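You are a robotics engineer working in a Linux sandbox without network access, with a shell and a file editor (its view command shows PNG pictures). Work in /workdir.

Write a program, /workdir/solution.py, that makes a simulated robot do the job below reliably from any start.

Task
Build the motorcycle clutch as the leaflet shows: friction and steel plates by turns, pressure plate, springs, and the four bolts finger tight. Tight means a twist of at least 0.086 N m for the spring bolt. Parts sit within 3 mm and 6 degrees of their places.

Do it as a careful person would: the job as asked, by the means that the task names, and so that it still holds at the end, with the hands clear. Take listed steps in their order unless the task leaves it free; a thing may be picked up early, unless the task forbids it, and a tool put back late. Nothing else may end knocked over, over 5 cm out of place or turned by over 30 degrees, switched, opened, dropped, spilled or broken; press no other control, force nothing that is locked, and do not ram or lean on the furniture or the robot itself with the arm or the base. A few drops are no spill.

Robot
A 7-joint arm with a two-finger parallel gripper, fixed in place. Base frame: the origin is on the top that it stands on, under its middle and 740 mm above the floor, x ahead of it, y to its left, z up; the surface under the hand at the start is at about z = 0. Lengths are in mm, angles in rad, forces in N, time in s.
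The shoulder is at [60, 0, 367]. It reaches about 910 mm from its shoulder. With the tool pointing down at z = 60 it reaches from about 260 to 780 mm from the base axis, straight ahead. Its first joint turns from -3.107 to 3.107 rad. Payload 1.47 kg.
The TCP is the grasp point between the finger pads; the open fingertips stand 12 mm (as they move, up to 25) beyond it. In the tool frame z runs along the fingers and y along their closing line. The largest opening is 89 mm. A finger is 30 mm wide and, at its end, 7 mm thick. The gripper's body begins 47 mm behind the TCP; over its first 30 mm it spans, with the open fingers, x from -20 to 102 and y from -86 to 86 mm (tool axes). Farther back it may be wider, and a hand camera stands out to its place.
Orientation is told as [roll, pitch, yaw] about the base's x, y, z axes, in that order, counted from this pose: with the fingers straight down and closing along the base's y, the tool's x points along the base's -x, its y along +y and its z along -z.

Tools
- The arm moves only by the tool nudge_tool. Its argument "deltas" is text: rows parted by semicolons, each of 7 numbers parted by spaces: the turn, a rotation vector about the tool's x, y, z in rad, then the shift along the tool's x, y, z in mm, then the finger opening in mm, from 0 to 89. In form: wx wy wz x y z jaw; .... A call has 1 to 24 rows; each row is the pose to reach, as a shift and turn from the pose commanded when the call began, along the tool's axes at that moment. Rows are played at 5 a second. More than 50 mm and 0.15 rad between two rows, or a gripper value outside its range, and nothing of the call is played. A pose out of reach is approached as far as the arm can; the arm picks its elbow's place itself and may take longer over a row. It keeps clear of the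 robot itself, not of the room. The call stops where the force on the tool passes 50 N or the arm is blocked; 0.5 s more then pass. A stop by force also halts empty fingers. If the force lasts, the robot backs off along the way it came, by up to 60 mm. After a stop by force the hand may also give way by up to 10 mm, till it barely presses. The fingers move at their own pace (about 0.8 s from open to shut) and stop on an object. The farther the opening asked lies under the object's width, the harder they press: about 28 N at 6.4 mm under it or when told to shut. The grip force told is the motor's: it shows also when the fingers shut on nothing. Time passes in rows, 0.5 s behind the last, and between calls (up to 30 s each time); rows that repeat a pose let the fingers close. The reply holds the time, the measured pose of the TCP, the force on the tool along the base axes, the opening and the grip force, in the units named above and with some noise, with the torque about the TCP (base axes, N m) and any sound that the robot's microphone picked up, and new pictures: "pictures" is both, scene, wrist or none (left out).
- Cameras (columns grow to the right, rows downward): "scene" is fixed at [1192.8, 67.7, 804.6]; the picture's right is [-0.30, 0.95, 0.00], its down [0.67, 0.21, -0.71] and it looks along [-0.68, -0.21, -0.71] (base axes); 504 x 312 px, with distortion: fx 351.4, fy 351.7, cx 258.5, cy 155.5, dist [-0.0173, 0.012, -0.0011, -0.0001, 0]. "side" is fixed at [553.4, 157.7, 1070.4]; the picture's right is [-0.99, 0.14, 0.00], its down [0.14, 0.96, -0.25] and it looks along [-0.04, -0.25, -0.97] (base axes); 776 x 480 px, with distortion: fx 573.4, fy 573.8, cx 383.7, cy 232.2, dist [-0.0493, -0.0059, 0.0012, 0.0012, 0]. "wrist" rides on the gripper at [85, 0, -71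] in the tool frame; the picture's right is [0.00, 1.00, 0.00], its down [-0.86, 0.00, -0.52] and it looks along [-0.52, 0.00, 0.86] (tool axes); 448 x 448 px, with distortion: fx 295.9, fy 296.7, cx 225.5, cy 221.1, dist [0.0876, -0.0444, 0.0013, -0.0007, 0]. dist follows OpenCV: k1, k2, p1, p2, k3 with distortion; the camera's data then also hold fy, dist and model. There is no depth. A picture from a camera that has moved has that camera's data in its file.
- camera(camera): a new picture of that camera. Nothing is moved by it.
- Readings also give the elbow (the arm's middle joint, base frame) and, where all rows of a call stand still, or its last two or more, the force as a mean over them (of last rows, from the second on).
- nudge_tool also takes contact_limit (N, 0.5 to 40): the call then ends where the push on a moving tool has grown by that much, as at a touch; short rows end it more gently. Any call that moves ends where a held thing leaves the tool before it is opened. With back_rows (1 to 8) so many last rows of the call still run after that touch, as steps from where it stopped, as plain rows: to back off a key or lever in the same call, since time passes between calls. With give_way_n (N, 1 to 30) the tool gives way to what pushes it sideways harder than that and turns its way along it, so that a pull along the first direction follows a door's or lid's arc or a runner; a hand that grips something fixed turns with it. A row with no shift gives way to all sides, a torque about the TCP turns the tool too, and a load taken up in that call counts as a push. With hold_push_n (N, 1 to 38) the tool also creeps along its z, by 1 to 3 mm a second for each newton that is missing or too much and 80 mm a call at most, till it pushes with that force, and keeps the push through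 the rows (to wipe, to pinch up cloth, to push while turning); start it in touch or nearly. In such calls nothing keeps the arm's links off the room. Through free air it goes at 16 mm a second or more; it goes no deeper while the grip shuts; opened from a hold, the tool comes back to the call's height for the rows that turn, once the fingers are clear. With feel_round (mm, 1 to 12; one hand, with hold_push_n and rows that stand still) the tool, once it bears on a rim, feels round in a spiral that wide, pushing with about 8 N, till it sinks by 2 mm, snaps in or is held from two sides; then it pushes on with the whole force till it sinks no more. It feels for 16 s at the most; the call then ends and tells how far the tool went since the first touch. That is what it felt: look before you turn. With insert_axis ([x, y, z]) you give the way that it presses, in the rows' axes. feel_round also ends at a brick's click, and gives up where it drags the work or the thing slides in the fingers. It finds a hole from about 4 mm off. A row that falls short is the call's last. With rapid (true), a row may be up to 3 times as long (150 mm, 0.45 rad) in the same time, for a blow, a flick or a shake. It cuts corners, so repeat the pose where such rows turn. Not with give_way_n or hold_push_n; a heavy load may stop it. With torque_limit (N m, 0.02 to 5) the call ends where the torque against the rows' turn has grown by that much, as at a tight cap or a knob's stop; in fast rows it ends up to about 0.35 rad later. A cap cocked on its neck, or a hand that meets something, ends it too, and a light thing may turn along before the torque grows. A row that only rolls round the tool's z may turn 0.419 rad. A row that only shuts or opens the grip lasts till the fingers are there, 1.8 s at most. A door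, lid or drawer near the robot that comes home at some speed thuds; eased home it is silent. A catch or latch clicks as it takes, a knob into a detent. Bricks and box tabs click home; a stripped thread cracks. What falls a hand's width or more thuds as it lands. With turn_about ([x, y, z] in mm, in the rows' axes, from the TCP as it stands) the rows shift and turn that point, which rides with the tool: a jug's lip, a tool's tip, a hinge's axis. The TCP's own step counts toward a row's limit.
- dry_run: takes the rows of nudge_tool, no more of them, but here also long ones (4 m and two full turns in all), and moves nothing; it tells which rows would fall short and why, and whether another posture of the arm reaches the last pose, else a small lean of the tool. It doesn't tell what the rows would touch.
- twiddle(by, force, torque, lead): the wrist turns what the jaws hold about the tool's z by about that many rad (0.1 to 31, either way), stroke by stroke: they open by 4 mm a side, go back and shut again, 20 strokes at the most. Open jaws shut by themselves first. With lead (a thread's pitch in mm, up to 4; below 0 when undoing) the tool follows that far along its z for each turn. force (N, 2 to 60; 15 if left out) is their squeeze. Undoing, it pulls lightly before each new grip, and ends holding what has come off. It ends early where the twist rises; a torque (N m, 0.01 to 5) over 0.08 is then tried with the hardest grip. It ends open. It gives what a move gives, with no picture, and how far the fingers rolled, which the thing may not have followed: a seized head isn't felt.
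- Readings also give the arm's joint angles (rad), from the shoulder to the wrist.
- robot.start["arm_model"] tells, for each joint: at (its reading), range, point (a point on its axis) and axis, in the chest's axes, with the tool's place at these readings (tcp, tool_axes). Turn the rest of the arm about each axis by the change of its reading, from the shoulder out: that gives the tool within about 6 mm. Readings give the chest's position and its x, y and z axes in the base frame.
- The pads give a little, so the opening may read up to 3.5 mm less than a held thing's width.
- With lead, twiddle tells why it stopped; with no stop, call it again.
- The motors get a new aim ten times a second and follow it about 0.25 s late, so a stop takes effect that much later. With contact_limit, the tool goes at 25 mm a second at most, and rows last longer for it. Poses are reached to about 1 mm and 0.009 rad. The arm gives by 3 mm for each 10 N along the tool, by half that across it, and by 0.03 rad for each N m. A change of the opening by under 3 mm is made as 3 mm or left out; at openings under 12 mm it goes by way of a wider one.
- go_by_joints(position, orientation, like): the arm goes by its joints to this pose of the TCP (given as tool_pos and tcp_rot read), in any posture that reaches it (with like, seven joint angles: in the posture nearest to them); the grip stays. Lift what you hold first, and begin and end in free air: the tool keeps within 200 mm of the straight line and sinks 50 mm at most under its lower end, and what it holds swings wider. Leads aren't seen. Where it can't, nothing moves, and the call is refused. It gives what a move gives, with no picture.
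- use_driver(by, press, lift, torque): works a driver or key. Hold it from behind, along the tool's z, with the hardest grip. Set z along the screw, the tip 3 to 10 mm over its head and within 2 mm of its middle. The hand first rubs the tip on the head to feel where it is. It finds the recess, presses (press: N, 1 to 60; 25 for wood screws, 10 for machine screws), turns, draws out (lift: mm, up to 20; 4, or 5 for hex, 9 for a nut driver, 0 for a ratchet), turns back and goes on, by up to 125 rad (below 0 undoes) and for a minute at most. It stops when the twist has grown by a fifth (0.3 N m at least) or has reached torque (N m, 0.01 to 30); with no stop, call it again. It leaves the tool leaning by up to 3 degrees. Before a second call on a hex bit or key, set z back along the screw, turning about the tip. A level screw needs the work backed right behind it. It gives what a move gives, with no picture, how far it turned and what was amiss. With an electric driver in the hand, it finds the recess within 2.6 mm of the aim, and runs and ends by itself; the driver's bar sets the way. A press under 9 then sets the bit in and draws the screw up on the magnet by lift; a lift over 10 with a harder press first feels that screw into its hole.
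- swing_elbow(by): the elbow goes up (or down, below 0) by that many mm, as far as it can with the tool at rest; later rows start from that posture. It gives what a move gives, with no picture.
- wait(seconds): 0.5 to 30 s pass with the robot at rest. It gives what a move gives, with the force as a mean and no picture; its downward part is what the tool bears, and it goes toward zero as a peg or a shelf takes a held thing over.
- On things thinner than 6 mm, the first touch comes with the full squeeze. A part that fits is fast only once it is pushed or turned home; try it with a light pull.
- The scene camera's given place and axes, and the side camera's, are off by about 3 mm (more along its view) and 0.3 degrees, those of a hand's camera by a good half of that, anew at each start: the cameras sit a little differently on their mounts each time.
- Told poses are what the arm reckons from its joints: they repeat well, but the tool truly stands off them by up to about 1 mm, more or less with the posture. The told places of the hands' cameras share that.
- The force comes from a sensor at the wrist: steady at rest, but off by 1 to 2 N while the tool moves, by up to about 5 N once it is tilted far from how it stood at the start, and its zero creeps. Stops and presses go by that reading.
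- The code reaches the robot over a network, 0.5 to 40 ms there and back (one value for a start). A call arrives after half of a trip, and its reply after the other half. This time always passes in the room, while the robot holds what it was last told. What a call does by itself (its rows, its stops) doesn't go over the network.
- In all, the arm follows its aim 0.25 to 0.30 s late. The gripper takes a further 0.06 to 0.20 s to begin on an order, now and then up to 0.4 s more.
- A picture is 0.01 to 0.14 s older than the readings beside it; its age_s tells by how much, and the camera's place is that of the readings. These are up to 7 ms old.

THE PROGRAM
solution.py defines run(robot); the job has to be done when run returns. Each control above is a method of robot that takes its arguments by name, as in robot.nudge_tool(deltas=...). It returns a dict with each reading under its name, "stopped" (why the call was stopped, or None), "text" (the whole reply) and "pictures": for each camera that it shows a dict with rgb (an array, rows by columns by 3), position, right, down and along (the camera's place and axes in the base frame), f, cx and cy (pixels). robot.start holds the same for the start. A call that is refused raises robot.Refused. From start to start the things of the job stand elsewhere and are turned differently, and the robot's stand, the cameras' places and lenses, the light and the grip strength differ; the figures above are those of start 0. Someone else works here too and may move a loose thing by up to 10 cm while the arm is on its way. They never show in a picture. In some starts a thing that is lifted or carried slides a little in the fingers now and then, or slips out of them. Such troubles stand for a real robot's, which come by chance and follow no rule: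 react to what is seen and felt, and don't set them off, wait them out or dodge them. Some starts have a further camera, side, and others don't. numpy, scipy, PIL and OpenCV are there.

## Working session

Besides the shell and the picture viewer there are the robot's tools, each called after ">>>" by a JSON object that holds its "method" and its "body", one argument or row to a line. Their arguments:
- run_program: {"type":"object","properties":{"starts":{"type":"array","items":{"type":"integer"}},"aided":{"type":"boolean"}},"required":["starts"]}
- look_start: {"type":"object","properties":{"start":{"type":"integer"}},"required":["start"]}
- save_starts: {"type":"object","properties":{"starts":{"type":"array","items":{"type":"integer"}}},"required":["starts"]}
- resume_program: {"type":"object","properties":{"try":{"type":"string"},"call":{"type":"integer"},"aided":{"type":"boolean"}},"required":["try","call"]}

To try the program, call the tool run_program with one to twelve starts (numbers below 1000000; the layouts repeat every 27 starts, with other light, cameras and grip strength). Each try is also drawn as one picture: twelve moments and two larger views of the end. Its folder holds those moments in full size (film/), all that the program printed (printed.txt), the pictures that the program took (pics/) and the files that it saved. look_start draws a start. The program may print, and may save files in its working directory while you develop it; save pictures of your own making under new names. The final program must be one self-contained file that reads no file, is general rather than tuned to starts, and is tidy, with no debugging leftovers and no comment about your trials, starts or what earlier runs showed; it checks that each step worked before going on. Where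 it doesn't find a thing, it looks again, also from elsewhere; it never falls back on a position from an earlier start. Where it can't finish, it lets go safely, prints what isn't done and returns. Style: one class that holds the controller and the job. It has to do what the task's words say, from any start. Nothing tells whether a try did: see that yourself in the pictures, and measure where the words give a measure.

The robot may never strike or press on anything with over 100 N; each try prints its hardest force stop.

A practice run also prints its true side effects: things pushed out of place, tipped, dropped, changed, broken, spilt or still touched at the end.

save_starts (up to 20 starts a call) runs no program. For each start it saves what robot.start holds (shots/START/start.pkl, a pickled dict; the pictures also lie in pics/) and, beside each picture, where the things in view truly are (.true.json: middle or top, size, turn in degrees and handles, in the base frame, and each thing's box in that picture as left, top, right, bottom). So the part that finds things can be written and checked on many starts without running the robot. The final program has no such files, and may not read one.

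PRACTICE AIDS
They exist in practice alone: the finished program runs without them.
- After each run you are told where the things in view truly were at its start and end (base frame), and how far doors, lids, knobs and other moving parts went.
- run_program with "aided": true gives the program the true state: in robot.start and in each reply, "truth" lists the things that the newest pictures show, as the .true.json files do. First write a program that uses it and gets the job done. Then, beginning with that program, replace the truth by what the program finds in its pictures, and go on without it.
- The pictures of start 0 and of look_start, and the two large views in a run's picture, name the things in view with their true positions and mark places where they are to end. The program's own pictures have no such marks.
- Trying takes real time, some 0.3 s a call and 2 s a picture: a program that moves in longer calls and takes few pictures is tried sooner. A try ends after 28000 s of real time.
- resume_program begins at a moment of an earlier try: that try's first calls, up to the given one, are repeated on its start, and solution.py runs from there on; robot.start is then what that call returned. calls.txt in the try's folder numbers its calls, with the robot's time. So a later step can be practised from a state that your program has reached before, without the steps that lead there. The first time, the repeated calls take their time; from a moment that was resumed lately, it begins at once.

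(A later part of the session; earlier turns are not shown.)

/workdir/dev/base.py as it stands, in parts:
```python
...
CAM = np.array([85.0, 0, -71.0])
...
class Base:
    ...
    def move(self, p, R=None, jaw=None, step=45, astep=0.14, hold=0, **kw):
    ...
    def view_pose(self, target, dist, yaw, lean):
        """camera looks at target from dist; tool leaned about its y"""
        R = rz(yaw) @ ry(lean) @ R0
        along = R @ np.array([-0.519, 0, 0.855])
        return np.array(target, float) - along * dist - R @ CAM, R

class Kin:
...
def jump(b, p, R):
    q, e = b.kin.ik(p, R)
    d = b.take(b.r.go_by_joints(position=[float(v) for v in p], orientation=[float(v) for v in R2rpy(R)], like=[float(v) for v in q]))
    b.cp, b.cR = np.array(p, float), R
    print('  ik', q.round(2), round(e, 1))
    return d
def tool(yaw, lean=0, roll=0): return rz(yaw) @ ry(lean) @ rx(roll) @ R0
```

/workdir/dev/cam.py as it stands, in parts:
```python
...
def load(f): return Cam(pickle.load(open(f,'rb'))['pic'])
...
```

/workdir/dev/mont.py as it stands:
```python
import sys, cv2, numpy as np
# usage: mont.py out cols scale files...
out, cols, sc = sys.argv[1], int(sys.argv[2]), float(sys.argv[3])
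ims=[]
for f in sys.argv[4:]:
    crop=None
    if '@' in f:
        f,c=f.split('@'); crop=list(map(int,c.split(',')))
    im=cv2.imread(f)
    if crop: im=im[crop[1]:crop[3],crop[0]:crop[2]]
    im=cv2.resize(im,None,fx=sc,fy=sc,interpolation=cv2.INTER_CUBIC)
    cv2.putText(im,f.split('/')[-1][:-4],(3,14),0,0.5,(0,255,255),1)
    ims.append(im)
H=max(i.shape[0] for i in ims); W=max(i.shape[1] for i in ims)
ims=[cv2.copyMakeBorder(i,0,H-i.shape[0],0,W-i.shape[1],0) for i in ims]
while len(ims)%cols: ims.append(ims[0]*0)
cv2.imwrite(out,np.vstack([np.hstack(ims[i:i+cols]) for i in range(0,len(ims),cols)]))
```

```bash
cd /workdir; R=runs/008_start3; grep -vE "^(joint|elbow|chest|torque|contact|mean|tcp_rot|grip_f|  ik)" $R/printed.txt | sed 's/q \[.*\] stop/stop/' | cut -c1-220 | head -32; python3 dev/mont.py v/m.png 4 1.7 $(for f in s0a s0b s0c s0d s1e b0a b0b b0c b0d b0e b1a b1f; do echo $R/$f.png@105,130,345,370; done)
```

```text
shut t 175.7 p [563.4, 153.8, 43.7] r [0.0, -0.004, -3.142] F [-0.1, 0.2, 0.1] T [-0.03, -0.01, 0.01] w 17.3 g 20.4 stop None
touch t 181.9 p [529.1, 36.0, 115.3] r [0.0, -0.003, -3.142] F [-0.2, 0.3, 0.1] T [-0.06, -0.02, 0.0] w 17.3 g 21.3 stop None
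[([529.0, 37.0, 87.0], -61.0, 0, [76.0, 98.0]), ([491.0, 145.0, 17.0], -93.0, 0, [6.0, 28.0]), ([432.0, 123.0, 11.0], 49.0, 0, [0.0, 22.0]), ([426.0, 67.0, 8.0], -92.0, 90, [-3.0, 19.0])]
shut t 190.6 p [491.7, 144.6, 44.3] r [0.001, -0.003, -3.14] F [0.0, 0.4, -0.1] T [-0.08, 0.0, 0.0] w 17.3 g 21.1 stop None
touch t 196.5 p [491.6, 36.1, 123.3] r [0.0, -0.003, -3.14] F [0.2, 0.3, 0.5] T [-0.04, 0.03, 0.01] w 17.3 g 21.0 stop stopped in row 10: the force on the tool changed by as much as was asked; the commanded pose now lies
[([529.0, 37.0, 87.0], -61.0, 0, [76.0, 98.0]), ([490.0, 36.0, 87.0], -91.0, 0, [76.0, 98.0]), ([432.0, 123.0, 11.0], 49.0, 0, [0.0, 22.0]), ([426.0, 67.0, 8.0], -92.0, 90, [-3.0, 19.0])]
down t 203.6 p [485.0, 208.9, 45.0] r [0.001, -0.002, -3.14] F [-0.2, 0.1, -0.3] T [-0.03, -0.02, 0.0] w 29.7 g 0.0 stop None
shut t 205.4 p [485.0, 209.0, 45.1] r [0.001, -0.002, -3.14] F [0.0, 0.3, 0.0] T [-0.05, 0.0, 0.0] w 13.5 g 21.0 stop None
touch t 210.5 p [529.0, 35.7, 138.1] r [0.001, -0.003, -3.14] F [-0.2, 0.0, -0.3] T [-0.03, 0.03, 0.0] w 13.5 g 20.8 stop stopped in row 4: the force on the tool changed by as much as was asked; the commanded pose now li
[([573.0, 257.0, 11.0], 99.0, 0, [0.0, 22.0]), ([612.0, 249.0, 11.0], 59.0, 0, [0.0, 22.0]), ([529.0, 36.0, 107.0], 180.0, 2, [96.0, 118.0]), ([445.0, 251.0, 11.0], 50.0, 0, [0.0, 22.0])]
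t: 277.1
tool_pos: [529.6, 35.5, 133.0]
gripper_width: 21.3
fingers rolled: 19.024
strokes: 7
[([573.0, 257.0, 11.0], 99.0, 0, [0.0, 22.0]), ([612.0, 249.0, 11.0], 59.0, 0, [0.0, 22.0]), ([529.0, 36.0, 100.0], 161.0, 0, [89.0, 111.0]), ([445.0, 251.0, 11.0], 50.0, 0, [0.0, 22.0])]
t: 354.4
tool_pos: [528.9, 35.5, 129.1]
gripper_width: 21.3
fingers rolled: 18.151
strokes: 8
stopped: it turns too hard, or the strokes slip, at about 0.11 N m
[([573.0, 257.0, 11.0], 99.0, 0, [0.0, 22.0]), ([612.0, 249.0, 11.0], 59.0, 0, [0.0, 22.0]), ([529.0, 36.0, 97.0], 129.0, 0, [86.0, 108.0]), ([445.0, 251.0, 11.0], 50.0, 0, [0.0, 22.0])]
down t 361.7 p [445.0, 251.3, 42.0] r [0.0, 0.0, 2.969] F [0.1, 0.1, 0.0] T [-0.03, 0.03, 0.0] w 30.0 g 0.0 stop None
shut t 363.5 p [444.9, 251.2, 41.9] r [0.0, 0.0, 2.969] F [0.1, 0.1, 0.0] T [-0.03, 0.03, 0.0] w 14.0 g 21.4 stop None
touch t 369.4 p [491.2, 35.3, 134.0] r [0.002, -0.002, 3.14] F [0.2, 0.1, -0.1] T [-0.06, 0.04, -0.01] w 13.5 g 20.8 stop stopped in row 7: the force on the tool changed by as much as was asked; the commanded pose now li
[([573.0, 257.0, 11.0], 99.0, 0, [0.0, 22.0]), ([612.0, 249.0, 11.0], 59.0, 0, [0.0, 22.0]), ([529.0, 36.0, 97.0], 129.0, 0, [86.0, 108.0]), ([491.0, 36.0, 103.0], 68.0, 0, [92.0, 114.0])]
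t: 430.9
tool_pos: [490.8, 35.6, 130.7]
gripper_width: 21.3
fingers rolled: 19.024
strokes: 7
```

View /workdir/v/m.png

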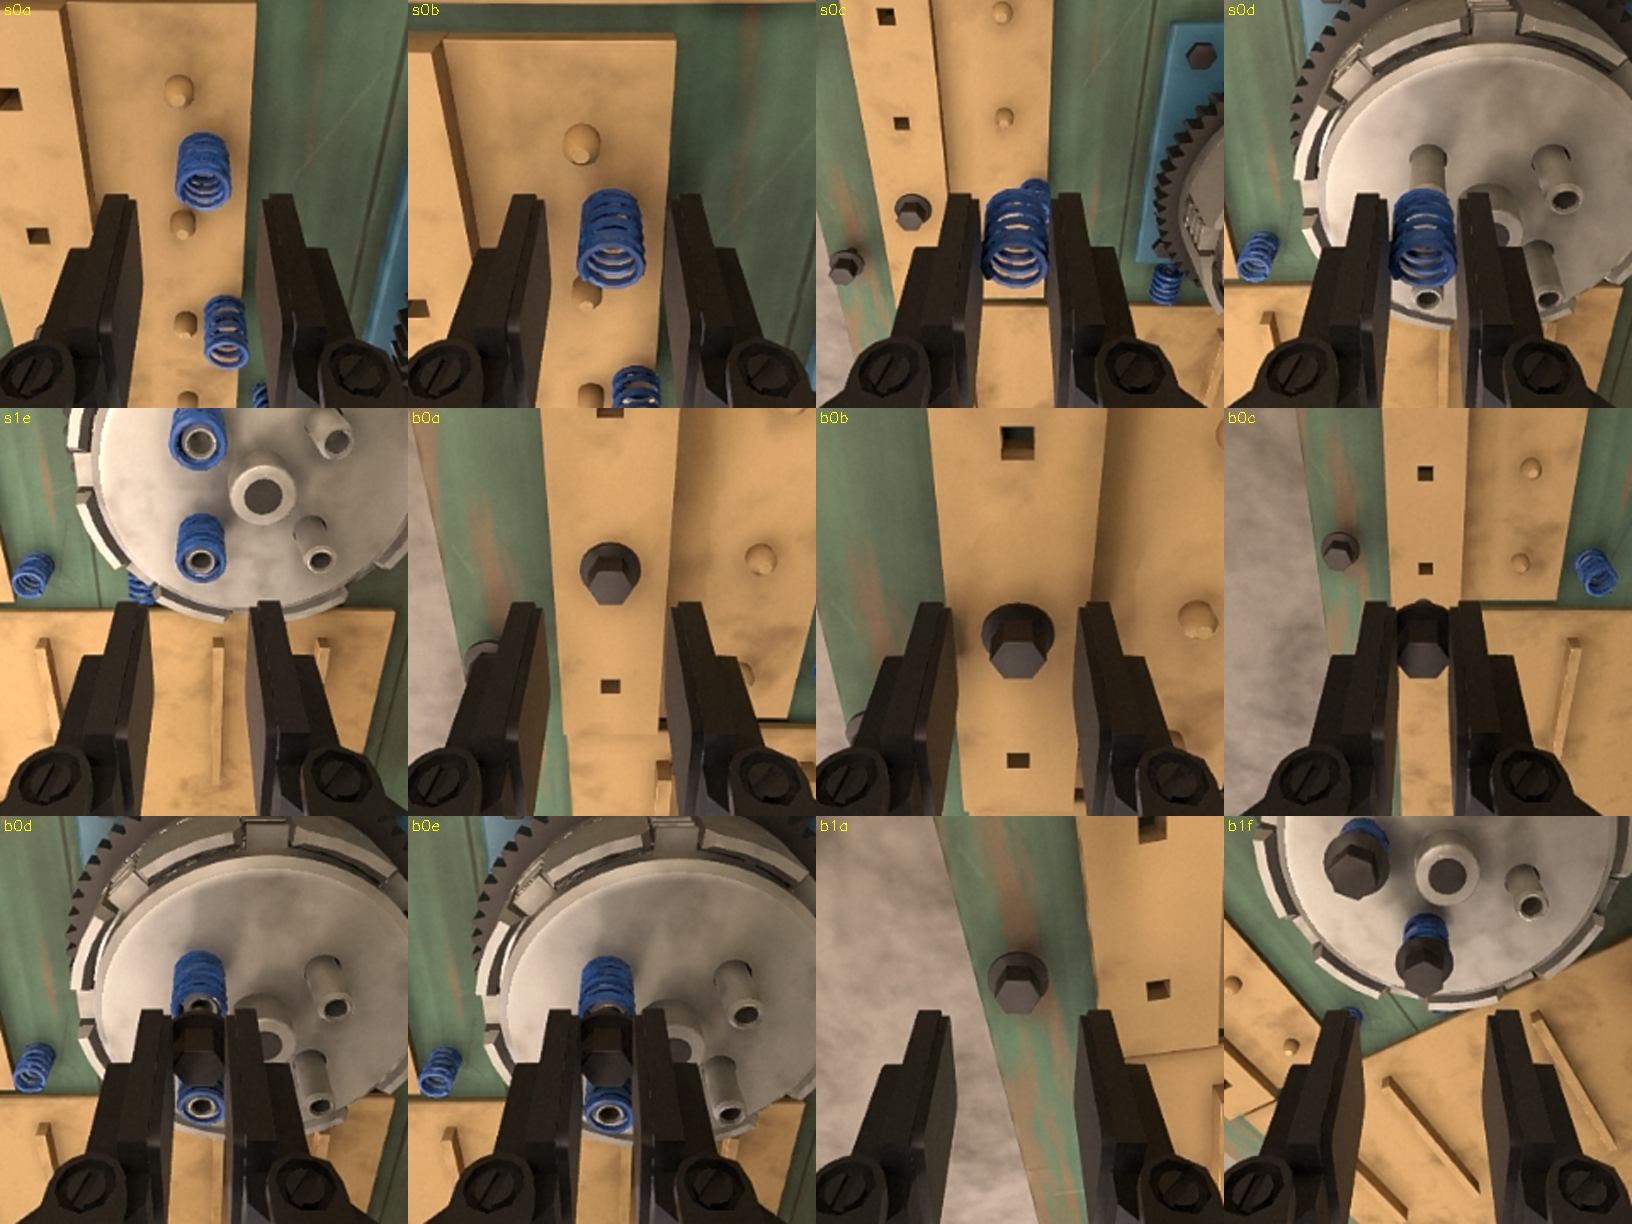

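```bash
cd /workdir; cat > dev/vis0.py <<'EOF'
import numpy as np, cv2, pickle
from types import SimpleNamespace as NS
from scipy.spatial.transform import Rotation
from scipy.optimize import least_squares
def turn(w): return Rotation.from_rotvec(w).as_matrix()
def make_view(pic):
    u,_,v=np.linalg.svd(np.array([pic['right'],pic['down'],pic['along']],float))
    img=cv2.GaussianBlur(pic['rgb'].astype(np.float32),(0,0),0.7)
    return NS(img=img,rgb=pic['rgb'],c0=np.array(pic['position'],float),M0=u@v,c=np.array(pic['position'],float),M=u@v,
      K=np.array([[pic['f'],0,pic['cx']],[0,pic.get('fy',pic['f']),pic['cy']],[0,0,1.]]),dist=np.array(pic.get('dist',np.zeros(5)),float))
def mount(v,e):
    v.c=v.c0+v.M0.T@e[:3]; v.M=turn(e[3:])@v.M0
def project(s,P):
    q=(np.asarray(P,float)-s.c)@s.M.T
    x=q[...,0]/q[...,2]; y=q[...,1]/q[...,2]; r2=x*x+y*y
    k1,k2,p1,p2,k3=s.dist
    g=1+r2*(k1+r2*(k2+r2*k3))
    xd=x*g+2*p1*x*y+p2*(r2+2*x*x); yd=y*g+p1*(r2+2*y*y)+2*p2*x*y
    return np.stack([s.K[0,0]*xd+s.K[0,2],s.K[1,1]*yd+s.K[1,2]],-1)
def sample(img,uv):
    uv=uv.astype(np.float32)
    return cv2.remap(img,uv[...,0],uv[...,1],cv2.INTER_LINEAR,borderMode=cv2.BORDER_REPLICATE)
def find_edges(v,P,T,reach):
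    uv=project(v,P); t=project(v,P+0.2*T)-uv; t/=np.linalg.norm(t,axis=1,keepdims=True); n=t[:,::-1]*[1,-1]
    s=np.arange(-reach-1,reach+1.01,0.5)
    prof=sum(sample(v.img,uv[:,None]+n[:,None]*s[None,:,None]+k*t[:,None]) for k in (-1,0,1))/3
    g=np.linalg.norm(prof[:,2:]-prof[:,:-2],axis=2); s=s[1:-1]
    peak=(g[:,1:-1]>=g[:,:-2])&(g[:,1:-1]>g[:,2:])
    k=np.argmax(peak*g[:,1:-1]*np.exp(-0.5*(s[1:-1]/reach*1.3)**2),axis=1)+1; i=np.arange(len(P))
    a,b,c=g[i,k-1],g[i,k],g[i,k+1]
    off=s[k]+0.25*(a-c)/np.minimum(a-2*b+c,-1e-6)
    w=peak[i,k-1]*np.clip((b-3)/12,0,1)
    return uv+n*np.clip(off,-reach,reach)[:,None],n,w
def arc(r,z,a0,a1,n,c=(0,0)):
    a=a0+(a1-a0)*(np.arange(n)+.5)/n
    return np.c_[c[0]+r*np.cos(a),c[1]+r*np.sin(a),np.full(n,z),-np.sin(a),np.cos(a),np.zeros(n)]
def line(a,b,n):
    a,b=np.array(a,float),np.array(b,float); s=(np.arange(n)+.5)/n
    return np.c_[a+s[:,None]*(b-a),np.tile((b-a)/np.linalg.norm(b-a),(n,1))]
def around(E,n,first=0):
    return np.vstack([(E.reshape(-1,2,3)@turn([0,0,first+2*np.pi*k/n]).T).reshape(-1,6) for k in range(n)])
EOF
cat > dev/fitb.py <<'EOF'
import sys; sys.path.insert(0,'dev')
from vis0 import *
np.set_printoptions(precision=2,suppress=True,linewidth=150)
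V=[make_view(pickle.load(open(f'runs/004_start3/b{i}.pkl','rb'))['pic']) for i in range(10)]
names='Ro Ri zw gap rp zp rin rout nut zn rh zh rg blue zb'.split()
d0=np.array([64.5,61.5,75.5,9.7,27,96,3.5,4.8,11,70.3,41,70,39,70,7])
def model(d):
    Ro,Ri,zw,gap,rp,zp,rin,rout,nut,zn,rh,zh,rg,blue,zb=d
    E=[around(np.vstack([arc(Ro,zw,.19,np.pi/4-.19,7),arc(Ri,zw,.19,np.pi/4-.19,7),line([61.5,gap,zw],[63.5,gap,zw],1),line([61.5,-gap,zw],[63.5,-gap,zw],1)]),8),
       around(np.vstack([arc(rin,zp,0,2*np.pi,10,(rp,0)),arc(rout,zp,0,2*np.pi,10,(rp,0))]),4,np.pi/4),
       around(line([nut*.866,-nut*.4,zn],[nut*.866,nut*.4,zn],4),6),
       around(np.vstack([arc(rh,zh,.2,np.pi/4-.2,4),line([rg,-3,zh],[rg,3,zh],2)]),8),
       around(np.vstack([line([blue,45,zb],[blue,66,zb],4),line([blue,-66,zb],[blue,-45,zb],4)]),4)]
    return np.vstack(E), np.concatenate([np.full(len(e),i) for i,e in enumerate(E)])
x=np.r_[510.1,16.8,0,np.zeros(6),d0]
def world(x):
    E,g=model(x[9:]); R=turn([0,0,x[2]])
    return E[:,:3]@R.T+[x[0],x[1],0],E[:,3:]@R.T,g
# init by the nut
obs=[]
for v in V:
    uv=project(v,[510.1,16.8,70]); g=v.img.mean(2); m=(g<0.62*np.median(g[int(uv[1])-40:int(uv[1])+40,int(uv[0])-40:int(uv[0])+40])).astype(np.uint8)
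    m=cv2.morphologyEx(m,cv2.MORPH_OPEN,np.ones((9,9)))
    n,l,st,c=cv2.connectedComponentsWithStats(m); k=np.argmin(np.linalg.norm(c[1:]-uv,axis=1))+1; obs.append(c[k])
def f(e):
    r=[]
    for v,o in zip(V,obs): mount(v,np.r_[e[:2],0,0,0,0]); r+=list(project(v,[e[2],e[3],70.3])-o)
    return r
s=least_squares(f,[0,0,510,17],loss='cauchy'); print(s.x,s.fun); x[3:5]=s.x[:2]; x[:2]=s.x[2:]
for reach in (3,3,2,2,1.5,1.5,1.5):
    P,T,g=world(x); O=[]
    for v in V:
        mount(v,x[3:9]); q,n,w=find_edges(v,P,T,reach)
        w=w*((g!=4)|(((P-[510,17,0])[:,:2]@(v.c-[510,17,0])[:2])>4500))*~((q[:,1]>262)&(abs(q[:,0]-223)>110))
        O.append((q,n,w))
    def f(x):
        P=world(x)[0]; r=[]
        for v,(q,n,w) in zip(V,O): mount(v,x[3:9]); r.append(w*((project(v,P)-q)*n).sum(1))
        return np.concatenate(r+[x[3:6]/4,x[6:9]/0.004,(x[9:]-d0)/3])
    s=least_squares(f,x,loss='cauchy',f_scale=0.6,x_scale='jac'); x=s.x
    print(x[:2],np.degrees(x[2]),x[3:6],np.degrees(x[6:9]),np.median(abs(s.fun)))
print(dict(zip(names,x[9:].round(2).tolist())))
P,T,g=world(x); ims=[]
for v,(q,n,w) in zip(V,O):
    mount(v,x[3:9]); r=((project(v,P)-q)*n).sum(1); k=(w>.5)&(abs(r)<1)
    print('shift px',np.linalg.lstsq(n[k],r[k],rcond=None)[0],[round(float(np.mean(k[g==i])),2) for i in range(5)])
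    im=cv2.resize(v.rgb,None,fx=3,fy=3,interpolation=cv2.INTER_CUBIC)
    for u in project(v,P): cv2.circle(im,tuple(np.round((u+.5)*3-.5).astype(int)),1,(255,0,0),-1)
    ims.append(im[250:1100,250:1100])
cv2.imwrite('v/m.png',np.hstack([ims[0],ims[2]])[:,:,::-1]); np.save('dev/cal3.npy',x[3:9])
EOF
python3 dev/fitb.py
```

```text
[  1.75   2.32 509.45  15.62] [ 0.31  1.75  0.02 -0.03 -0.1  -3.35  0.29  1.04 -0.28  0.01 -0.07 -1.15  0.38  0.07 -0.26 -0.03 -0.31 -0.12  0.02 -0.15]
[509.38  15.58] -0.44941483929762766 [ 2.42  1.98 -7.1 ] [ 0.27  0.18 -0.46] 0.286738254063599
[509.39  15.49] -0.6424569978190416 [  2.73   3.05 -11.24] [ 0.05  0.25 -0.65] 0.24957396466706822
[509.4   15.48] -0.6249774988402407 [  2.67   3.16 -11.52] [ 0.02  0.23 -0.62] 0.22996539853053188
[509.39  15.47] -0.6331689516454312 [  2.67   3.16 -11.66] [ 0.02  0.23 -0.62] 0.23616264242901022
[509.39  15.46] -0.624125940407977 [  2.61   3.15 -11.87] [ 0.02  0.21 -0.62] 0.2182019289529314
[509.39  15.47] -0.6422752777461289 [  2.64   3.13 -11.54] [ 0.03  0.22 -0.64] 0.2206818917458311
[509.39  15.47] -0.6458485879185156 [  2.64   3.12 -11.67] [ 0.03  0.22 -0.64] 0.21546042612497335
{'Ro': 66.81, 'Ri': 66.81, 'zw': 76.73, 'gap': 10.53, 'rp': 28.46, 'zp': 100.78, 'rin': 3.39, 'rout': 5.47, 'nut': 11.24, 'zn': 74.29, 'rh': 41.87, 'zh': 73.64, 'rg': 39.0, 'blue': 73.3, 'zb': 7.21}
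shift px [0.17 0.42] [0.93, 0.66, 1.0, 0.96, 0.0]
shift px [-0.01  0.12] [0.93, 0.75, 1.0, 0.85, 0.28]
shift px [-0.11  0.02] [0.96, 0.9, 0.92, 0.69, 0.0]
shift px [ 0.23 -0.33] [0.92, 0.71, 1.0, 1.0, 0.0]
shift px [-0.11  0.1 ] [0.94, 0.78, 1.0, 0.56, 0.5]
shift px [ 0.06 -0.04] [0.77, 0.59, 1.0, 0.75, 0.5]
shift px [0.31 0.23] [0.91, 0.9, 1.0, 0.85, 0.25]
shift px [-0.2   0.04] [0.92, 0.91, 0.96, 0.73, 0.0]
shift px [-0.31 -0.32] [0.89, 0.49, 1.0, 0.85, 0.16]
shift px [-0.   -0.25] [0.96, 0.62, 1.0, 0.75, 0.09]
```

View /workdir/v/m.png

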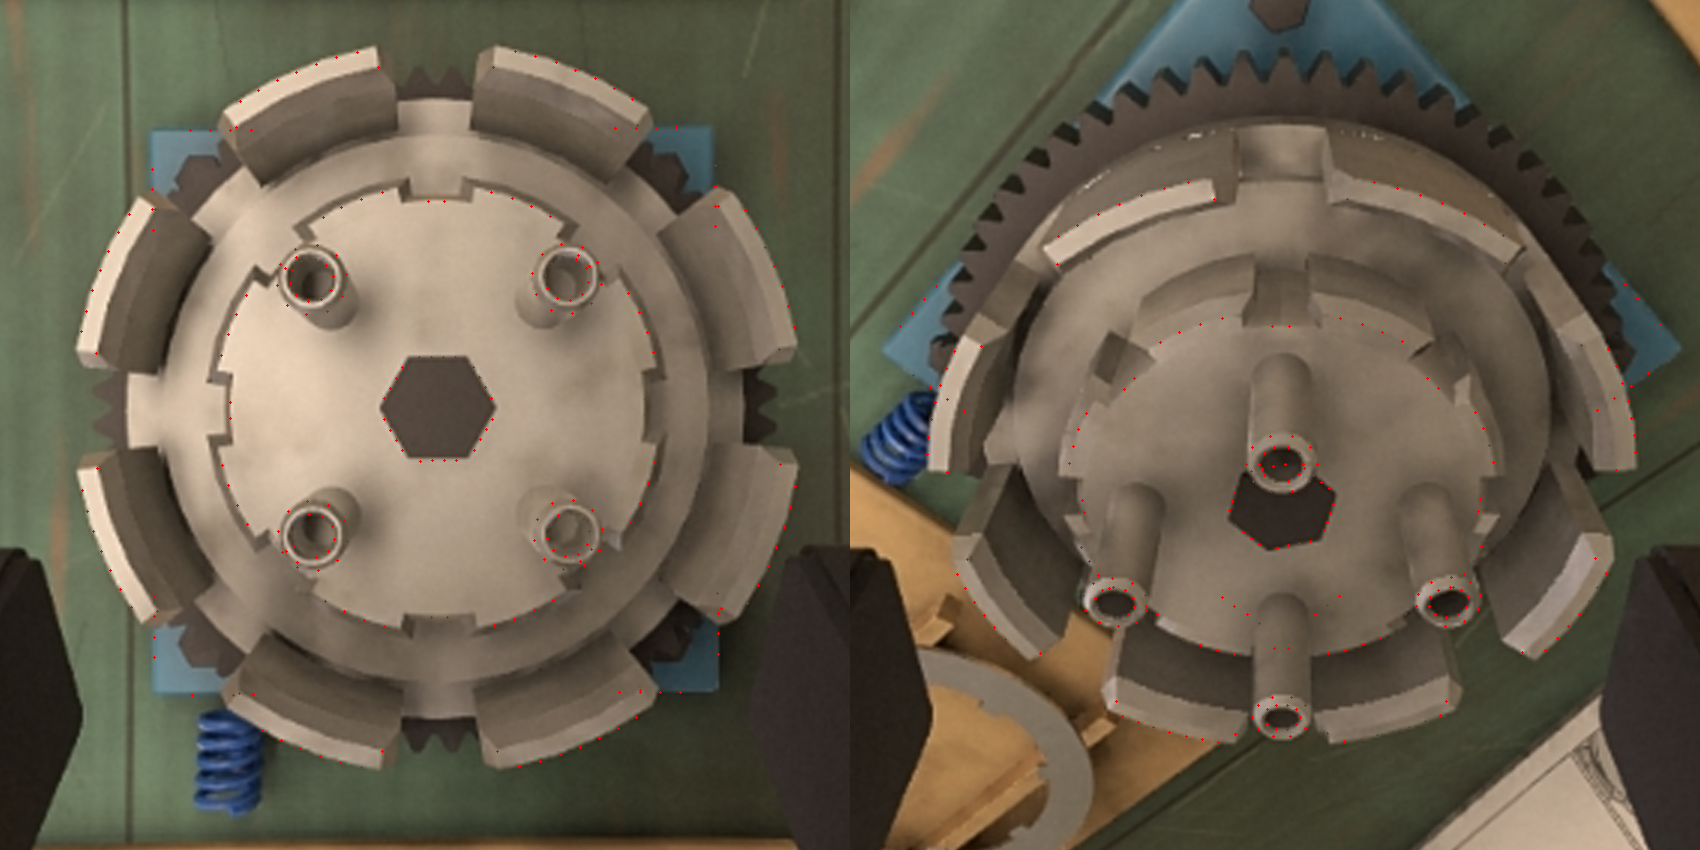

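```bash
cd /workdir; cat > dev/e7.py <<'EOF'
def run(robot):
    b = Base(robot); b.kin = Kin(robot.start)
    pi=np.pi
    import json,glob
    here=os.getcwd(); s=int(here.split('start')[-1])%27
    T={}
    for c in ['scene','side','wrist']:
        for t in json.load(open(f'/workdir/shots/{s}/pics/000_{c}.true.json'))['things']: T[(t['name'],tuple(t['centre']))]=t
    T=list(T.values())
    F=[t for t in T if t['name'][0]=='f']
    a=np.radians(np.median([round(t['yaw']/45)*45%360 for t in F]))+pi
    u=np.array([np.cos(a),np.sin(a),0]); v=np.array([-u[1],u[0],0])
    if s in (1,8): pass
    Fc=np.array([np.median([np.dot(t['centre'],d) for t in F]) for d in (u,v)])
    B=(Fc[0]-262.5)*u+(Fc[1]-60)*v
    print('B',B,np.degrees(a))
    def snap(tag):
        d=robot.camera(camera='wrist'); pic=d['pictures']['wrist']
        pickle.dump(dict(pic=pic,p=b.p,R=b.R,jaw=b.d['gripper_width'],truth=d.get('truth'),B=B,a=a,q=b.d['joint angles']),open(f'{tag}.pkl','wb'))
    def go(p,R,tag):
        jump(b,p,R); b.move(p,R); snap(tag)
    az=np.arctan2(B[1],B[0]-60)
    def cam_at(c,yaw,lean):
        R=tool(yaw,lean); return np.array(c)-R@CAM,R
    go(*cam_at([470,0,560],pi,0.6),'first')
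    for k,(y,dist,lean) in enumerate([(0,270,0.5),(-pi/2,200,0.15),(0,180,0.1),(pi/2,200,0.15),(pi*.8,250,0.0),(-pi*.8,220,0.0)]):
        go(*b.view_pose(B+[0,0,60],dist,az+pi+y,lean),f'cal{k}')
    p,R=b.view_pose(B+v*170+[0,0,10],300,az+pi,0.5); go(p,R,'rack')
    for jaw in (50,24,0,89): b.move(p,R,jaw=jaw,hold=4); snap(f'jaw{jaw}')
    for k,uu in enumerate((-230,230)):
        c=B+u*uu+v*80; r=np.hypot(*c[:2])
        go(*b.view_pose(c,420,np.arctan2(c[1],c[0]-60)+pi,0.35 if r<500 else 0.65),f'board{k}')
    small=[t for t in T if t['name'] in('clutch spring','spring bolt')]
    for k,t in enumerate(small):
        if not t['tilt'] and k%3: continue
        c=np.array(t['centre']); a0=np.arctan2(c[1],c[0]-60)
        for j,y in enumerate((-.9,.9)):
            go(*b.view_pose(c,200,a0+pi+y,0.0),f'small{k}_{j}')
EOF
cat dev/base.py dev/e7.py > solution.py
```

```text
(no output)
```

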